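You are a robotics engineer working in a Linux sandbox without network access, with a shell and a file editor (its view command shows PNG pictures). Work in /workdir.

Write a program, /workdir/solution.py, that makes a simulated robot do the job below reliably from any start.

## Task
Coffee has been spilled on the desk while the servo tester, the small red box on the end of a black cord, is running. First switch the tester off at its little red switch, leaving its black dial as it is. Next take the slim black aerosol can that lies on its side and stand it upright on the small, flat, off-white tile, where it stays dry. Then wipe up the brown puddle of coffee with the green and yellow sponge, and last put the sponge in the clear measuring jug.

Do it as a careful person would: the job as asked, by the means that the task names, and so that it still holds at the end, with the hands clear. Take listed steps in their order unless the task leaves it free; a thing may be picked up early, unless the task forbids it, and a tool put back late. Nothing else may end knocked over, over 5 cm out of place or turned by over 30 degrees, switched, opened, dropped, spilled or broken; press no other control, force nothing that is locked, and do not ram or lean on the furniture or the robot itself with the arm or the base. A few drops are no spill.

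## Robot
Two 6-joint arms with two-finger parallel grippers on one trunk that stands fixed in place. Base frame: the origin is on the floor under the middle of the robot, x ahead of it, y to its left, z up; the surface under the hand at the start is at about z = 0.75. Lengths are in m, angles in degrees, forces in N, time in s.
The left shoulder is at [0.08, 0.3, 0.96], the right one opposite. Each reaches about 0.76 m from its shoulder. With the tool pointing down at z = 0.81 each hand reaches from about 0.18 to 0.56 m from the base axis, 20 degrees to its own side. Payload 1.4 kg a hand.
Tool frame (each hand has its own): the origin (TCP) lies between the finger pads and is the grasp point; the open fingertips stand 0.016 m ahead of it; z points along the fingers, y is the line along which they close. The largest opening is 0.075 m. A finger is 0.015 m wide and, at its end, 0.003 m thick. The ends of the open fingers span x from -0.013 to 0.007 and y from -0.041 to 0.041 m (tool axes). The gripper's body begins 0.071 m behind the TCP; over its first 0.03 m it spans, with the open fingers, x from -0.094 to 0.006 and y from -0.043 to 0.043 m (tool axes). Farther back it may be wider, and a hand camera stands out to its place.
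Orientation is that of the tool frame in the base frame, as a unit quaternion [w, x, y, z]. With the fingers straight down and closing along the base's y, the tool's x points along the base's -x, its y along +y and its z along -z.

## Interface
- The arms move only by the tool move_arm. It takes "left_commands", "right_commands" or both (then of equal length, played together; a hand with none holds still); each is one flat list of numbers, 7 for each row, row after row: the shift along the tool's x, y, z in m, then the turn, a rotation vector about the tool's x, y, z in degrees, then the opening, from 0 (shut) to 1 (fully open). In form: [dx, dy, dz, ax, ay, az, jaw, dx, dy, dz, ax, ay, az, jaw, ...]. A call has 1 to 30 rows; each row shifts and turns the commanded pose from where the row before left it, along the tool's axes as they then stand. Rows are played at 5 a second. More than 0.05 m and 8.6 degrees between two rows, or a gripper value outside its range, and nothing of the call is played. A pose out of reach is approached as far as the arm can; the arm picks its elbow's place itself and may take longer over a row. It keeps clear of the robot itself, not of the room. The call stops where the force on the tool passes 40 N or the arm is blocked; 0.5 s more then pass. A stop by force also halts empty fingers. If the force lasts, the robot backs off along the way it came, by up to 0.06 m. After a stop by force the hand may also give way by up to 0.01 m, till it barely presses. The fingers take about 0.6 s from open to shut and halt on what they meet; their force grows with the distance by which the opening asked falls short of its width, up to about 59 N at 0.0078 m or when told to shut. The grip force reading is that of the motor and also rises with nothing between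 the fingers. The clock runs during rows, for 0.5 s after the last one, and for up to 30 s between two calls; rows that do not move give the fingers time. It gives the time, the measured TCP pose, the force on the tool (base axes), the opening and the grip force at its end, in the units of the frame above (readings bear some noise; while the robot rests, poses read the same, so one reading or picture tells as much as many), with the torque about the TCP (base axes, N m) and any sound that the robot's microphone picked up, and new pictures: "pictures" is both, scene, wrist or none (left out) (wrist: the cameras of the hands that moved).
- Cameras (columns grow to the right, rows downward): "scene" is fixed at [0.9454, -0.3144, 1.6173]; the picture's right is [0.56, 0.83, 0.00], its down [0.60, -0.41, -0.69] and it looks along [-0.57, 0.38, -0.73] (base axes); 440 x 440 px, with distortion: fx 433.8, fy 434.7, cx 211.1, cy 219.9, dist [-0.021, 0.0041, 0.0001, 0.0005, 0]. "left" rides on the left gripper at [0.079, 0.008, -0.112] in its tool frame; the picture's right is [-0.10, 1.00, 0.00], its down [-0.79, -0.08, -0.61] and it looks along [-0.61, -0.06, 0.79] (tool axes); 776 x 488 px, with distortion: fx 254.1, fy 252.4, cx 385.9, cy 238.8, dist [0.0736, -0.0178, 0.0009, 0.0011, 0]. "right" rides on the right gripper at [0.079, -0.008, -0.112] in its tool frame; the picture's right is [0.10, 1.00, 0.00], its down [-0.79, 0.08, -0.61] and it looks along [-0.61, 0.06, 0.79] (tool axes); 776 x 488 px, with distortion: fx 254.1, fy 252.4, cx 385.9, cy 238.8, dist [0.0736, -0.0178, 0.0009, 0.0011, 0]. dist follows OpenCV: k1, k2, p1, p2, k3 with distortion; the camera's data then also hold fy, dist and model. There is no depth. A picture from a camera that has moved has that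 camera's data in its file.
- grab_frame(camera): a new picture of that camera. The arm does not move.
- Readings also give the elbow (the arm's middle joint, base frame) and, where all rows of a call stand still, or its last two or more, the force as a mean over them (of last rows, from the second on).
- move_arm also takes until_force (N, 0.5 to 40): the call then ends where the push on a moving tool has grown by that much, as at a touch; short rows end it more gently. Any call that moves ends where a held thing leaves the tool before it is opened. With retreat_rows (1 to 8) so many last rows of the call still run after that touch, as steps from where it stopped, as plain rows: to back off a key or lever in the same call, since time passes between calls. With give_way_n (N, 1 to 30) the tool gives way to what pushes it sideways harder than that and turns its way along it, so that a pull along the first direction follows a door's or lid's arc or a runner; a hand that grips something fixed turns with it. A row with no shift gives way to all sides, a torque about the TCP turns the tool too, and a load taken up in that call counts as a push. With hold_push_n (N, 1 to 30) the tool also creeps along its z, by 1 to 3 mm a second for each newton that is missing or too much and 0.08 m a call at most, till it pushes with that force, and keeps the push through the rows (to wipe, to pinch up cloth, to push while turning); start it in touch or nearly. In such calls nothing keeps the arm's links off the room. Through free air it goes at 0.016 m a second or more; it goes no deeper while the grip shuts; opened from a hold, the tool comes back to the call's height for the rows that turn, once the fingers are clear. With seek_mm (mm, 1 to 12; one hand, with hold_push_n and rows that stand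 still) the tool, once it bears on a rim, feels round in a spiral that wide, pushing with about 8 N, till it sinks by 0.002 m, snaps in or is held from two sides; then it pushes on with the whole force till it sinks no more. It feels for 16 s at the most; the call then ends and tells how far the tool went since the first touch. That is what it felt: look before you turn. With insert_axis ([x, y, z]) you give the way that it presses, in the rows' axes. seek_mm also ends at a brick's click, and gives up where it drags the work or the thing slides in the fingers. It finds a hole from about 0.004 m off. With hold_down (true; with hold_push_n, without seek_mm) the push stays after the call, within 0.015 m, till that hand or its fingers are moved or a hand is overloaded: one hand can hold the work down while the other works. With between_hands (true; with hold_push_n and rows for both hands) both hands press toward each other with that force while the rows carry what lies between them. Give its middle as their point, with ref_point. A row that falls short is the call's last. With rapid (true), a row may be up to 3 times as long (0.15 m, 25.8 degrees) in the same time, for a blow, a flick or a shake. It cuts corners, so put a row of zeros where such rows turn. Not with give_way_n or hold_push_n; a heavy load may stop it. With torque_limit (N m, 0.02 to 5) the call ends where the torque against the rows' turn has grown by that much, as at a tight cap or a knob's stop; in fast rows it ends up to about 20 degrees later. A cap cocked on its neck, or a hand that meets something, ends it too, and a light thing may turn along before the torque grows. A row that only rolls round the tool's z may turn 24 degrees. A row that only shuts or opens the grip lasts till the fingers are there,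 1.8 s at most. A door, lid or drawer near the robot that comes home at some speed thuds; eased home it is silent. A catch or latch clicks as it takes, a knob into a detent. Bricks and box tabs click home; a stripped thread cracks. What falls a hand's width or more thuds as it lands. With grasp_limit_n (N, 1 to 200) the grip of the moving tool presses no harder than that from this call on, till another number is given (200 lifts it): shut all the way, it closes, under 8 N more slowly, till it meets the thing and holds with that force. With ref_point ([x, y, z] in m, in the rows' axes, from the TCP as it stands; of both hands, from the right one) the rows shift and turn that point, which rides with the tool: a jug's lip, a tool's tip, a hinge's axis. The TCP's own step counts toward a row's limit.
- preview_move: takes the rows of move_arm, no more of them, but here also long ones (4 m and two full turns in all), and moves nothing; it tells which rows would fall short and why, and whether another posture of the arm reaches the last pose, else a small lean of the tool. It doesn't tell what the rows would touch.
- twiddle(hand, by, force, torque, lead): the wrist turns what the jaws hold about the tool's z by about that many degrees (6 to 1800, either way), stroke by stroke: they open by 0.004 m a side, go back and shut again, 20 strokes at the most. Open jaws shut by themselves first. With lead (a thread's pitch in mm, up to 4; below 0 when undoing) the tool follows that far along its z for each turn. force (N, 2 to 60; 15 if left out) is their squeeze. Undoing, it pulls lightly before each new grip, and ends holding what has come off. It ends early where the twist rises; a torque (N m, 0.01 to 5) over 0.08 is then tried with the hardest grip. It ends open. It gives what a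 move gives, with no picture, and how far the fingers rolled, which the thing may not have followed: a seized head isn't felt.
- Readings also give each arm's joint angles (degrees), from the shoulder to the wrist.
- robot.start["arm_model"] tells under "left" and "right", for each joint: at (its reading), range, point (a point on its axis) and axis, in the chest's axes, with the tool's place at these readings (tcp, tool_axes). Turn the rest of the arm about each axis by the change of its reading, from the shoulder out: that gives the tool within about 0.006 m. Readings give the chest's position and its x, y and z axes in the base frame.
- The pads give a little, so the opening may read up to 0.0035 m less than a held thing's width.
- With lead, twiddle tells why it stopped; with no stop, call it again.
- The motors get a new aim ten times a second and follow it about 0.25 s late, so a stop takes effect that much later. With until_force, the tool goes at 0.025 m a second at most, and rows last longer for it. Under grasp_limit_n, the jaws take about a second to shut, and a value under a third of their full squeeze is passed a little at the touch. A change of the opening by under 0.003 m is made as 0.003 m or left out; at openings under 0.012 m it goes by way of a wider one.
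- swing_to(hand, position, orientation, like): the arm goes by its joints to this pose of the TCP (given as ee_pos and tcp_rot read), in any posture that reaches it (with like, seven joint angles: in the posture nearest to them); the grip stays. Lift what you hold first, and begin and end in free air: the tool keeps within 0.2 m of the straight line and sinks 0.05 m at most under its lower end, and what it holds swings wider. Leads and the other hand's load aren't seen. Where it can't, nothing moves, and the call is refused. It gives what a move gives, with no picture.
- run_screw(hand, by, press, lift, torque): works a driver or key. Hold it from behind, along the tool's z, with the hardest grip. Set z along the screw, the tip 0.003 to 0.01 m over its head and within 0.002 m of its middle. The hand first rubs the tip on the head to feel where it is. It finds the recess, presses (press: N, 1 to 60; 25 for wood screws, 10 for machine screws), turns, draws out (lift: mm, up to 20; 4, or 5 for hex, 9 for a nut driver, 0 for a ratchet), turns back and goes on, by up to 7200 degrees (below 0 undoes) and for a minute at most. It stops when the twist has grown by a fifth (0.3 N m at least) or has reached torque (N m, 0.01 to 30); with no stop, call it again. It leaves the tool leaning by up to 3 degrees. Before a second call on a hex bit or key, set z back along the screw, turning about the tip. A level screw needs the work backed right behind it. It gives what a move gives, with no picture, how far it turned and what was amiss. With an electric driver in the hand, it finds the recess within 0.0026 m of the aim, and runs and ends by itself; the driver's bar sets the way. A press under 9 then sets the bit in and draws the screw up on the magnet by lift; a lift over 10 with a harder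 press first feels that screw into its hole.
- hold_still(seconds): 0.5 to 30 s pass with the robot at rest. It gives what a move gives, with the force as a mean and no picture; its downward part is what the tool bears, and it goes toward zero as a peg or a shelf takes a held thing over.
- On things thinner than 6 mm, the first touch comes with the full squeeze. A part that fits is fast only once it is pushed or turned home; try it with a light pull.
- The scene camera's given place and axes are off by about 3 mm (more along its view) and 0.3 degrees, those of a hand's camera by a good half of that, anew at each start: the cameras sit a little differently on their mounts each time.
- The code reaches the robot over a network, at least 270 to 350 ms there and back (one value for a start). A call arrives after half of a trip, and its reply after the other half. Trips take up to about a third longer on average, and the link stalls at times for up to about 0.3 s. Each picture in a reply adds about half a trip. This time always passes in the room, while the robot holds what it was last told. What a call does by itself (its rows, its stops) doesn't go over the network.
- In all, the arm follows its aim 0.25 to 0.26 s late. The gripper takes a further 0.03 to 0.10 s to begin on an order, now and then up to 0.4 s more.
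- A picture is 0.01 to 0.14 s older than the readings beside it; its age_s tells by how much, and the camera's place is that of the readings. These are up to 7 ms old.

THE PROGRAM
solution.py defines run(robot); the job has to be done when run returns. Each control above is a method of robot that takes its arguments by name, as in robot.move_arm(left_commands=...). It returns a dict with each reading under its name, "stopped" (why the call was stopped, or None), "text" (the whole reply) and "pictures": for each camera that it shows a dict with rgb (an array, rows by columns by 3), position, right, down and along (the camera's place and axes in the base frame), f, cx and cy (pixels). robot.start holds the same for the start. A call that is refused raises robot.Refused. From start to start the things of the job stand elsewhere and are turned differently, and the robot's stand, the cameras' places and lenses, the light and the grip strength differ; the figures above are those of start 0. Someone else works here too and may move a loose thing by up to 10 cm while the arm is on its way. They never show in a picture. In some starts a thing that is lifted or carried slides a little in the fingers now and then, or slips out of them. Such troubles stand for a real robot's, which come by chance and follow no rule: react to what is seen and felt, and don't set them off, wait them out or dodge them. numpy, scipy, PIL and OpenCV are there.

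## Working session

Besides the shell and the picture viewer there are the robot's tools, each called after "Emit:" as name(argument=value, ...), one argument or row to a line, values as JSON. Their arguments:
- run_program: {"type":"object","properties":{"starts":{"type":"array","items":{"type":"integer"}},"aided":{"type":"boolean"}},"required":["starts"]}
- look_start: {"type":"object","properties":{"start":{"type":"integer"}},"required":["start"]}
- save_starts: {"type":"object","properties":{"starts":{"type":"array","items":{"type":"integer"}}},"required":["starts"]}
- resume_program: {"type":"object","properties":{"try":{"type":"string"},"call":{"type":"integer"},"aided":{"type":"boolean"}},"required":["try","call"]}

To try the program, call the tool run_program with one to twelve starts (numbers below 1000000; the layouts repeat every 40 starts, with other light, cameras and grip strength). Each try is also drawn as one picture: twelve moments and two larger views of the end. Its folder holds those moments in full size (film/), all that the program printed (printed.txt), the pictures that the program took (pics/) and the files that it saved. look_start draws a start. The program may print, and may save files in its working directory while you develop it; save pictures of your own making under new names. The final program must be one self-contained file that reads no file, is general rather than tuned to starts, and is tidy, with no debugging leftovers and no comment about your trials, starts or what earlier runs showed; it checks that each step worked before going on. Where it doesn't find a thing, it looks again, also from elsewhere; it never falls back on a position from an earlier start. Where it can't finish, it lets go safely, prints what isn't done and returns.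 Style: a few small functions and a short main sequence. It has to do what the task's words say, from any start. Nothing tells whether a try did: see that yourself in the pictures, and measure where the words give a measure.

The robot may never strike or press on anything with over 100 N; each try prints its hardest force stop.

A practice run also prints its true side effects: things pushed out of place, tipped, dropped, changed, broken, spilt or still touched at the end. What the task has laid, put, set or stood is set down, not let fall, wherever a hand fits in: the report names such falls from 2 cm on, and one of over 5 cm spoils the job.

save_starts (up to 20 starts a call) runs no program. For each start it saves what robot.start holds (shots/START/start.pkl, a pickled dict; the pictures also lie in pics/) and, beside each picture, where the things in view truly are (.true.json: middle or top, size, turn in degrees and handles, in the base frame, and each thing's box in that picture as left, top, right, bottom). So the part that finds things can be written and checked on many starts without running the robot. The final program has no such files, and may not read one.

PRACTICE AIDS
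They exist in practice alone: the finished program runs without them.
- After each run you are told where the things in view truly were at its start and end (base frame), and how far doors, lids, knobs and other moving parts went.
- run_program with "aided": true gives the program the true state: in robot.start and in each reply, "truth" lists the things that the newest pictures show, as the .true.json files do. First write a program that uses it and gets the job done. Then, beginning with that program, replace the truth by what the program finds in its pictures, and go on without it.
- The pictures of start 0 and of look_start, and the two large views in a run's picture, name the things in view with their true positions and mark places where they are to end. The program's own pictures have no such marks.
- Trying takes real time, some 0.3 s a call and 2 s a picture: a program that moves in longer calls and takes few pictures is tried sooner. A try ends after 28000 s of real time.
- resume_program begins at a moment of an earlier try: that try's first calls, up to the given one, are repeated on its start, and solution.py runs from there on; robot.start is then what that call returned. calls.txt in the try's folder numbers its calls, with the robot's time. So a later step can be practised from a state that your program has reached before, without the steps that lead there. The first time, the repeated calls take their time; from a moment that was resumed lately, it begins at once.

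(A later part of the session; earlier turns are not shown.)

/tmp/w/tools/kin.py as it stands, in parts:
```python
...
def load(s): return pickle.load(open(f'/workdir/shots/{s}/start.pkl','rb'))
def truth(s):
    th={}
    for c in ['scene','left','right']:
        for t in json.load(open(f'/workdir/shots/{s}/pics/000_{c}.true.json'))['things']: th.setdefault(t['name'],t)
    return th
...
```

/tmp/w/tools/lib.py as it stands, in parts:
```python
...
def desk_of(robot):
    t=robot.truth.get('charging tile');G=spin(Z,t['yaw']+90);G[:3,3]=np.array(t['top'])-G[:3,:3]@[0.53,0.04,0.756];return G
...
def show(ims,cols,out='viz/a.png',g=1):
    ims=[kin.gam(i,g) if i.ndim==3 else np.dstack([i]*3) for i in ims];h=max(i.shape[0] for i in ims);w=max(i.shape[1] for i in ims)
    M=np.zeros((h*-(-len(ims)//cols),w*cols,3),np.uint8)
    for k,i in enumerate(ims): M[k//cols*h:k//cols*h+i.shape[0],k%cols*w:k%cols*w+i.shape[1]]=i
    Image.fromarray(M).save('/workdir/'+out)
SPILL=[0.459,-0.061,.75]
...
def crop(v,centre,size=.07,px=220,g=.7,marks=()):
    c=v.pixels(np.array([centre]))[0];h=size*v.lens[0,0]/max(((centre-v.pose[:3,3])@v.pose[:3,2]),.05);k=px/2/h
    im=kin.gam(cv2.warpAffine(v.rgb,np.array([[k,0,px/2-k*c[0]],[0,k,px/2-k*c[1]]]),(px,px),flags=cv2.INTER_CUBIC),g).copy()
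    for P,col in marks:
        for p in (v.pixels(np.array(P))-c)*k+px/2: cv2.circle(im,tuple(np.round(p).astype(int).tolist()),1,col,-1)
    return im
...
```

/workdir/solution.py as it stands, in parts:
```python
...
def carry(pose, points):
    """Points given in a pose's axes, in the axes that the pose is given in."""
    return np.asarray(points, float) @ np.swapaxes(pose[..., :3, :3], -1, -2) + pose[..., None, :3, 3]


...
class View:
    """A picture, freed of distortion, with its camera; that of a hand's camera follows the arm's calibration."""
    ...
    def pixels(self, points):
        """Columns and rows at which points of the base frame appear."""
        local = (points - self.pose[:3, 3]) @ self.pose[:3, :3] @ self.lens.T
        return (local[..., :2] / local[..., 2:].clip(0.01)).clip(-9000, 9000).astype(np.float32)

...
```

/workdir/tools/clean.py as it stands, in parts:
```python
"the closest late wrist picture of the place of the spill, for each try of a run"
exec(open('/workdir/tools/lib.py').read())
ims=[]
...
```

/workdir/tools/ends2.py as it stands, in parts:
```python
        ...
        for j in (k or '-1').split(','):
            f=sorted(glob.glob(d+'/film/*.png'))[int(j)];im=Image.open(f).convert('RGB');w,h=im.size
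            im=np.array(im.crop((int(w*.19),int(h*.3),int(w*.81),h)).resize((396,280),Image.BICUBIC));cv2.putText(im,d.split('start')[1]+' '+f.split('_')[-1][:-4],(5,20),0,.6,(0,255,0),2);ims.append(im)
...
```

View /workdir/viz/ends_044.png

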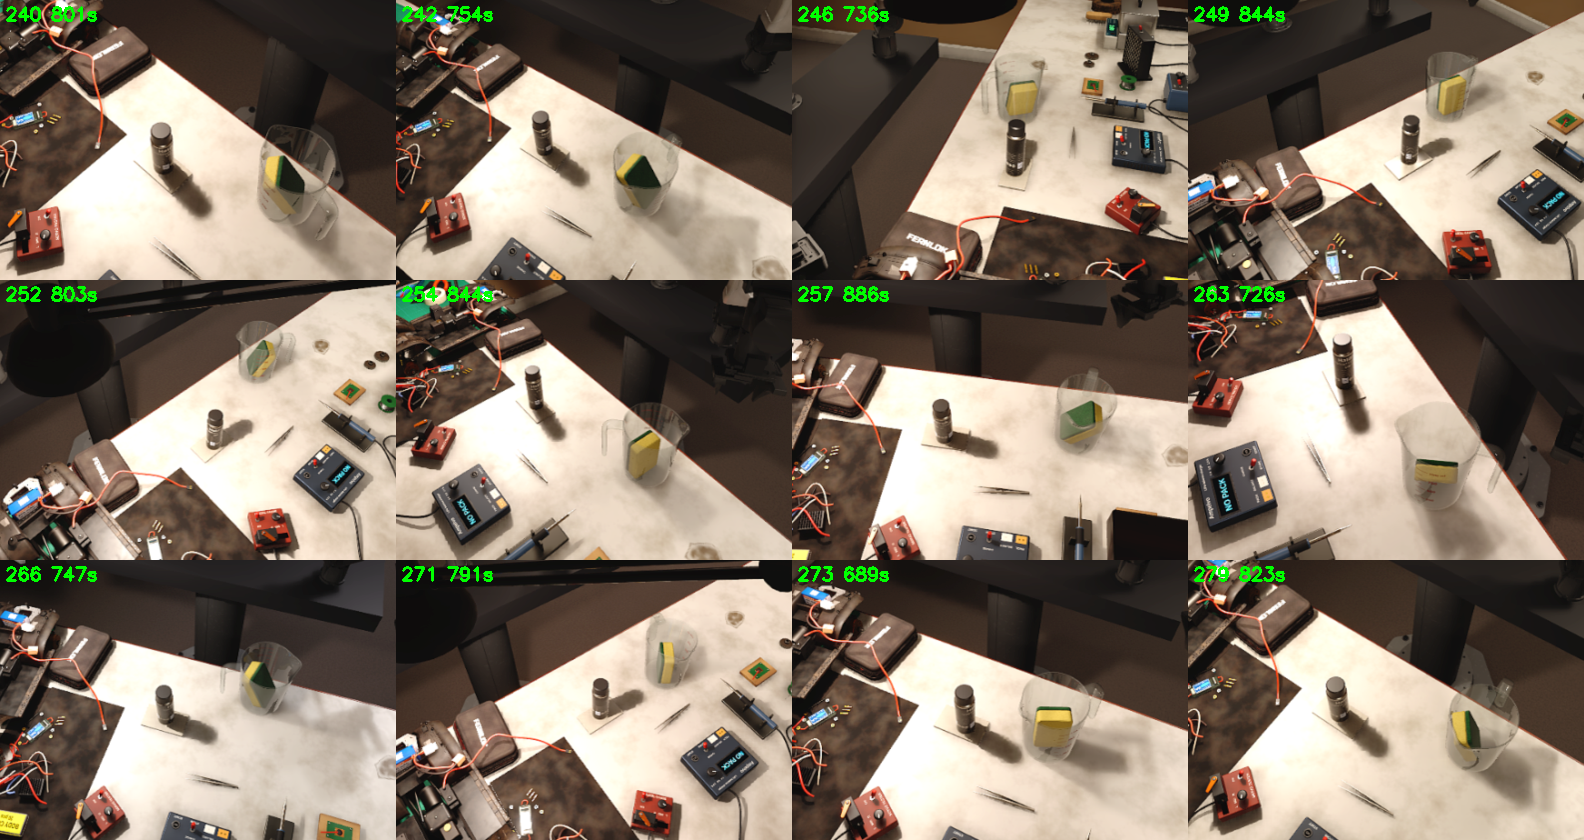

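View /workdir/viz/clean_044.png

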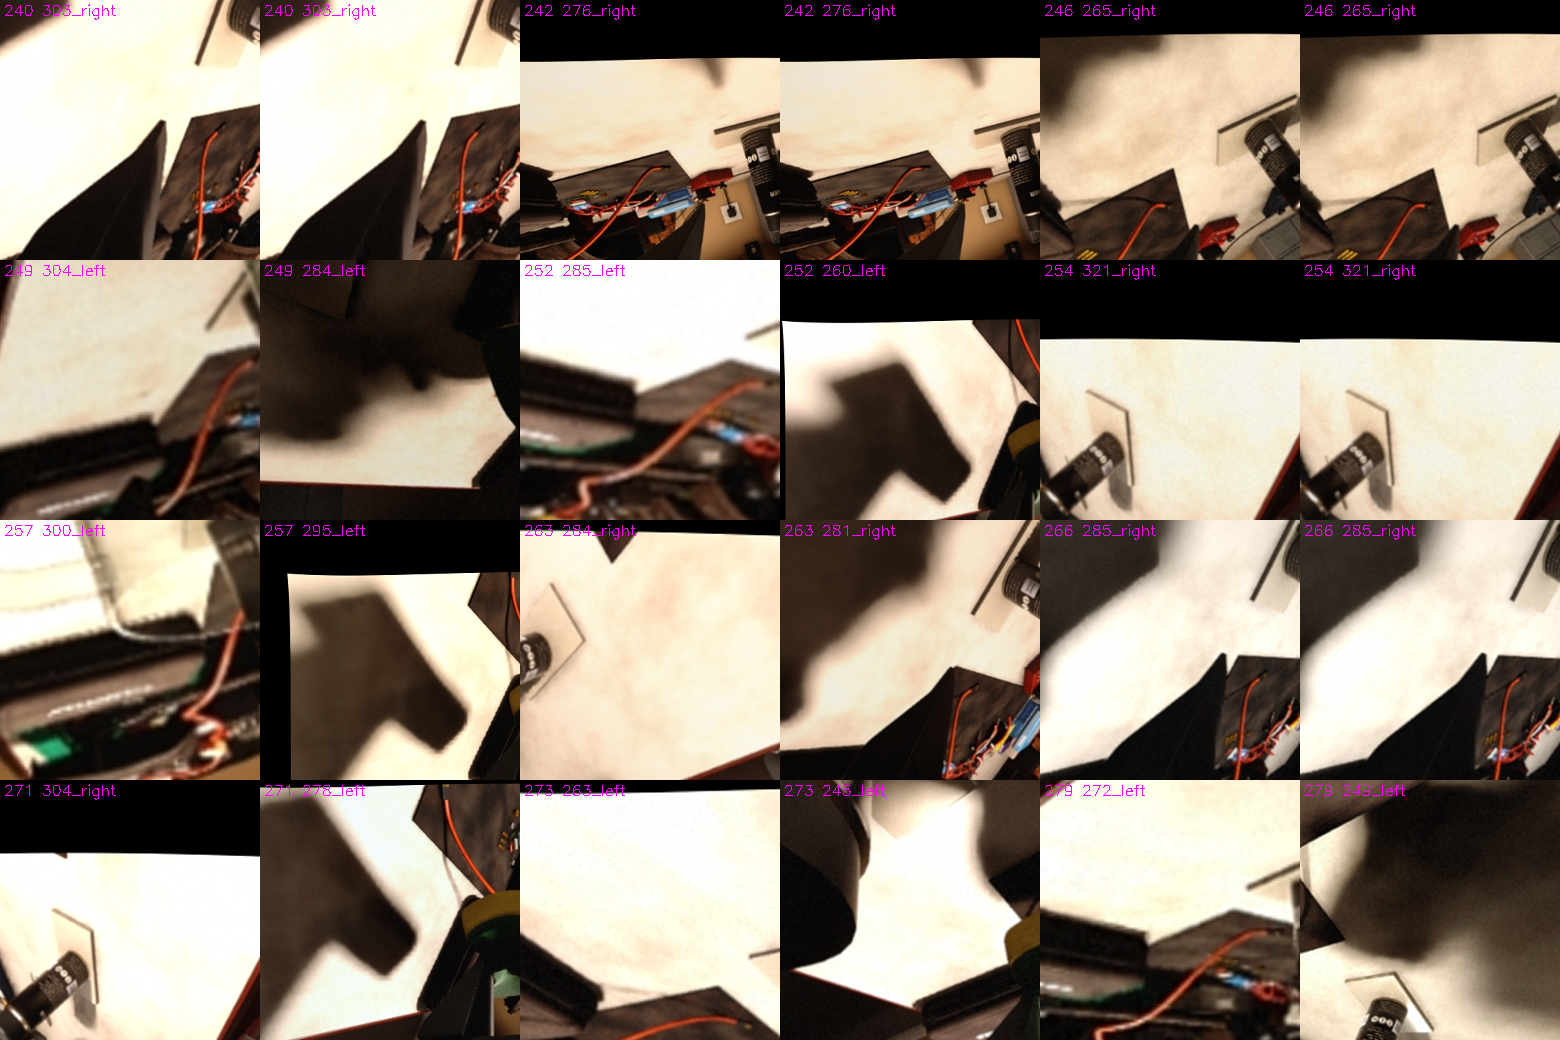

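View /workdir/runs/044_start249/film.png

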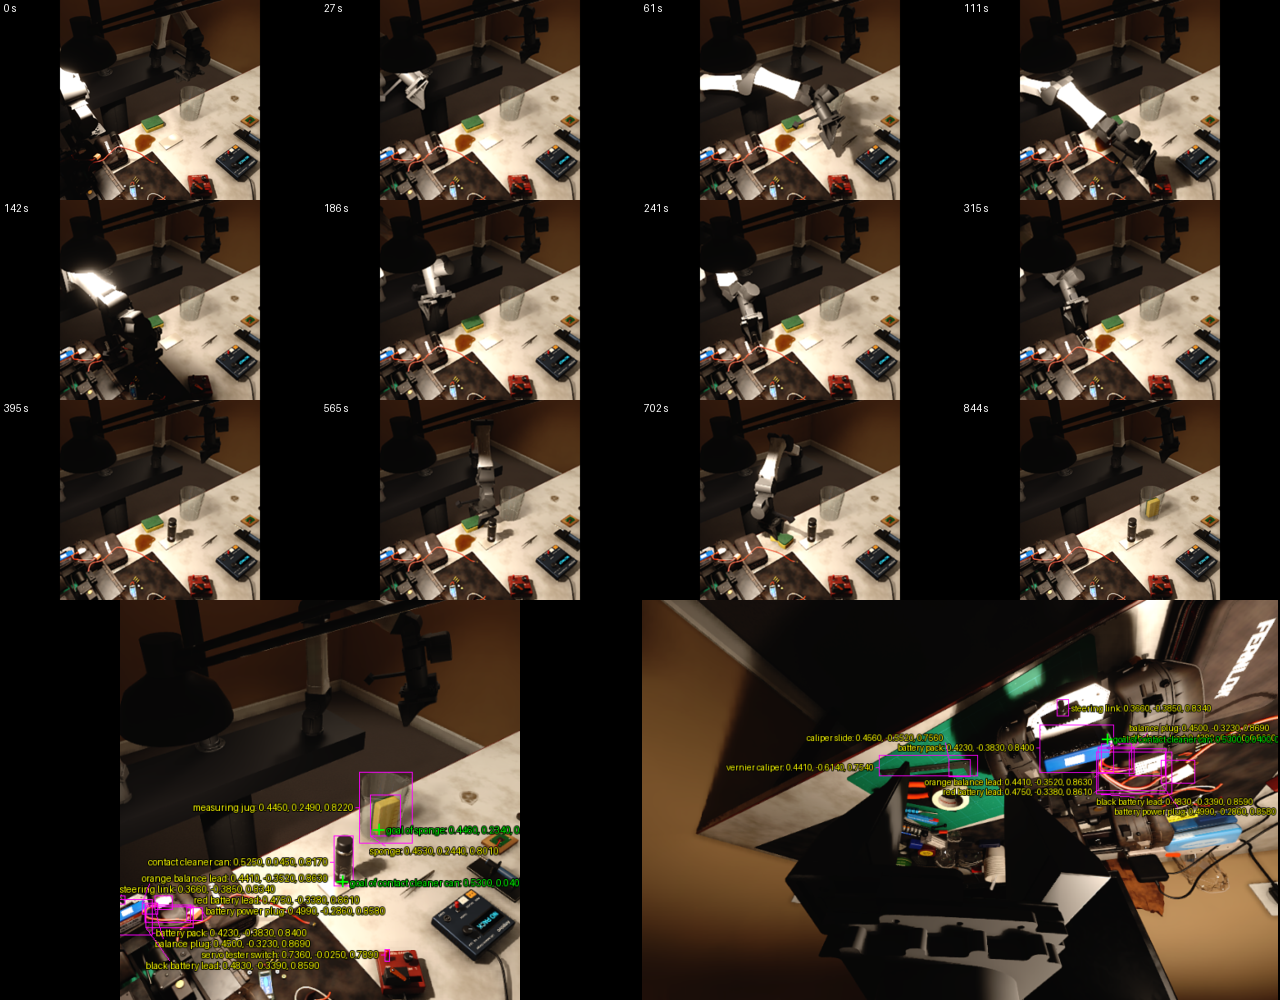

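```bash
cd /workdir; python3 - <<'E'
exec(open('/workdir/tools/lib.py').read())
d='/workdir/runs/044_start249'
G=desk_of(types.SimpleNamespace(truth=kin.truth(9)));c=carry(G,[SPILL])[0]
F=sorted(glob.glob(d+'/pics/*[tpe].png'),key=lambda f:int(f.split('/')[-1].split('_')[0]))
ims=[]
for f in F[:6]+F[-14:]:
    j=json.load(open(f[:-3]+'json'));j['rgb']=np.array(Image.open(f).convert('RGB'));v=View(j);p=v.pixels(c[None])[0]
    h,w=j['rgb'].shape[:2]
    if 20<p[0]<w-20 and 20<p[1]<h-20 and (c-v.pose[:3,3])@v.pose[:3,2]>.05:
        im=crop(v,c,.1,300,1);cv2.putText(im,f.split('/')[-1][:-4],(3,15),0,.5,(255,0,255),1);ims.append(im)
for k in (0,-1):
    f=sorted(glob.glob(d+'/film/*.png'))[k];im=Image.open(f).convert('RGB');w,h=im.size
    ims.append(np.array(im.crop((int(w*.36),int(h*.58),int(w*.36)+int(h*.3),int(h*.58)+int(h*.3))).resize((300,300),Image.BICUBIC)))
show(ims,5)
E
grep -nE "open\(|pickle|imread|imwrite|truth|np\.load|os\.|start [0-9]|TODO|debug|tag\(" solution.py; grep -n "print(" solution.py; python3 tools/tidy.py; head -20 solution.py; tail -45 solution.py; cmp solution.py runs/044_start279/solution.py && echo "same as tested"
```

```text
1521:            print(f"{step.__name__}: {trouble}")
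1550:    print("Not done: " + "; ".join(STEPS[step] for step in undone) if undone else "Done.")
undefined set()
long calibrate 32
long swing_tester 26
unused def run
unused attrs set()
longest line 147 []
"""Switch the servo tester off, stand the can on the tile, wipe up the coffee, put the sponge in the jug."""
import itertools
from contextlib import suppress

import cv2
import numpy as np
from scipy.optimize import least_squares
from scipy.spatial.transform import Rotation

DESK = 0.75
X, Y, Z = np.eye(3)


class Trouble(Exception):
    """A step that did not work."""


class NoWay(Trouble):
    """A pose that the arm cannot get to."""

        if arm.held is None:
            arm.grip(max(arm.jaw, 0.9))
        arm.glide(raised(arm.tool, 0.05), pace=0.5)


def attempt(job, step):
    """Try a step a few times, as long as patience lasts; True once it has worked."""
    deadline = job.clock + PATIENCE
    for _ in range(6):
        if job.clock > deadline:
            break
        try:
            step(job)
            return True
        except (Trouble, job.robot.Refused) as trouble:
            print(f"{step.__name__}: {trouble}")
        for arm in job.arms:
            with suppress(Trouble, job.robot.Refused):
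                recover(arm)
    return False


def withdraw(job):
    """Set down whatever is still held, and take both hands away."""
    for arm in job.arms:
        if arm.held is not None:
            put_back(arm)
        park(arm)


STEPS = {get_bearings: "find the things", switch_off: "switch the tester off", stand_can: "stand the can on the tile",
         wipe: "wipe up the coffee", stow: "put the sponge in the jug"}


def run(robot):
    job, undone = Job(robot), list(STEPS)
    for arm, lift in zip(job.arms, (9, 5)):     # the hands start low, perhaps in among the things
        arm.follow([arm.joints - np.radians([0, lift, 0, 0, 0, 0])])
    for step in STEPS:
        if (step is undone[0] or step is stow and job.wiper.thing is job.sponge) and attempt(job, step):
            undone.remove(step)
    if stand_can not in undone and not attempt(job, stand_can):     # it must still stand after the work beside it
        undone.append(stand_can)
    attempt(job, withdraw)
    print("Not done: " + "; ".join(STEPS[step] for step in undone) if undone else "Done.")
same as tested
```

View /workdir/viz/a.png

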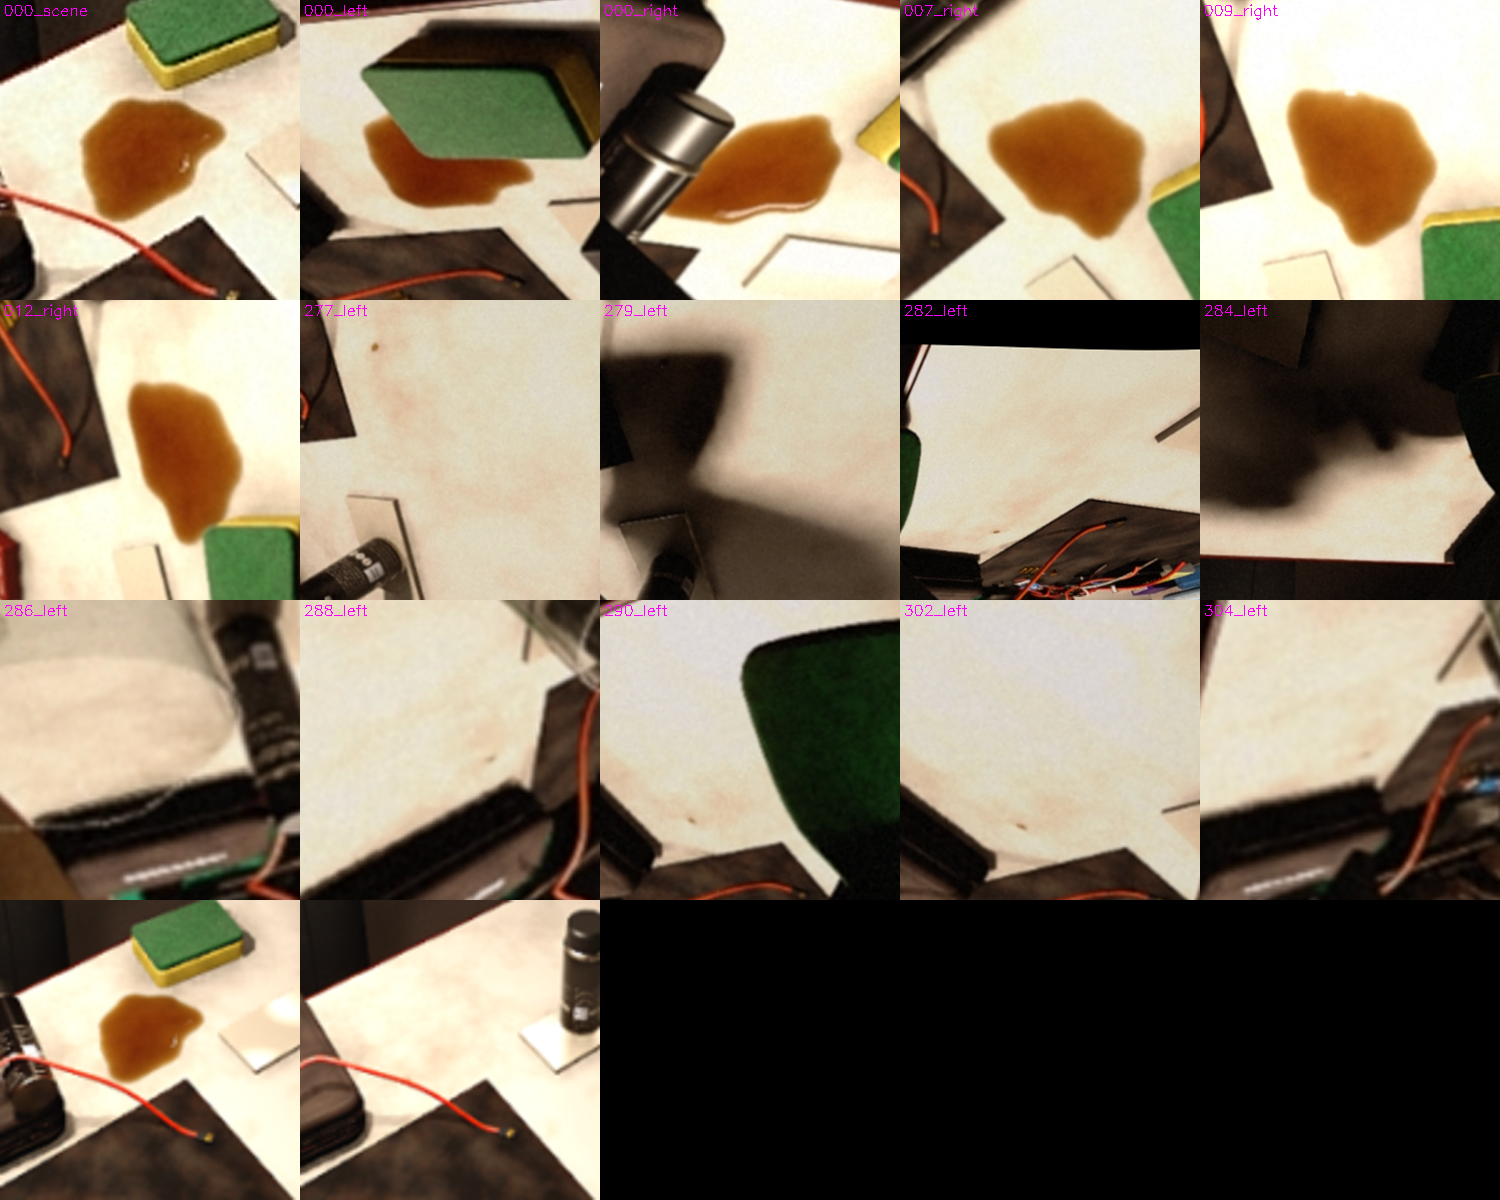

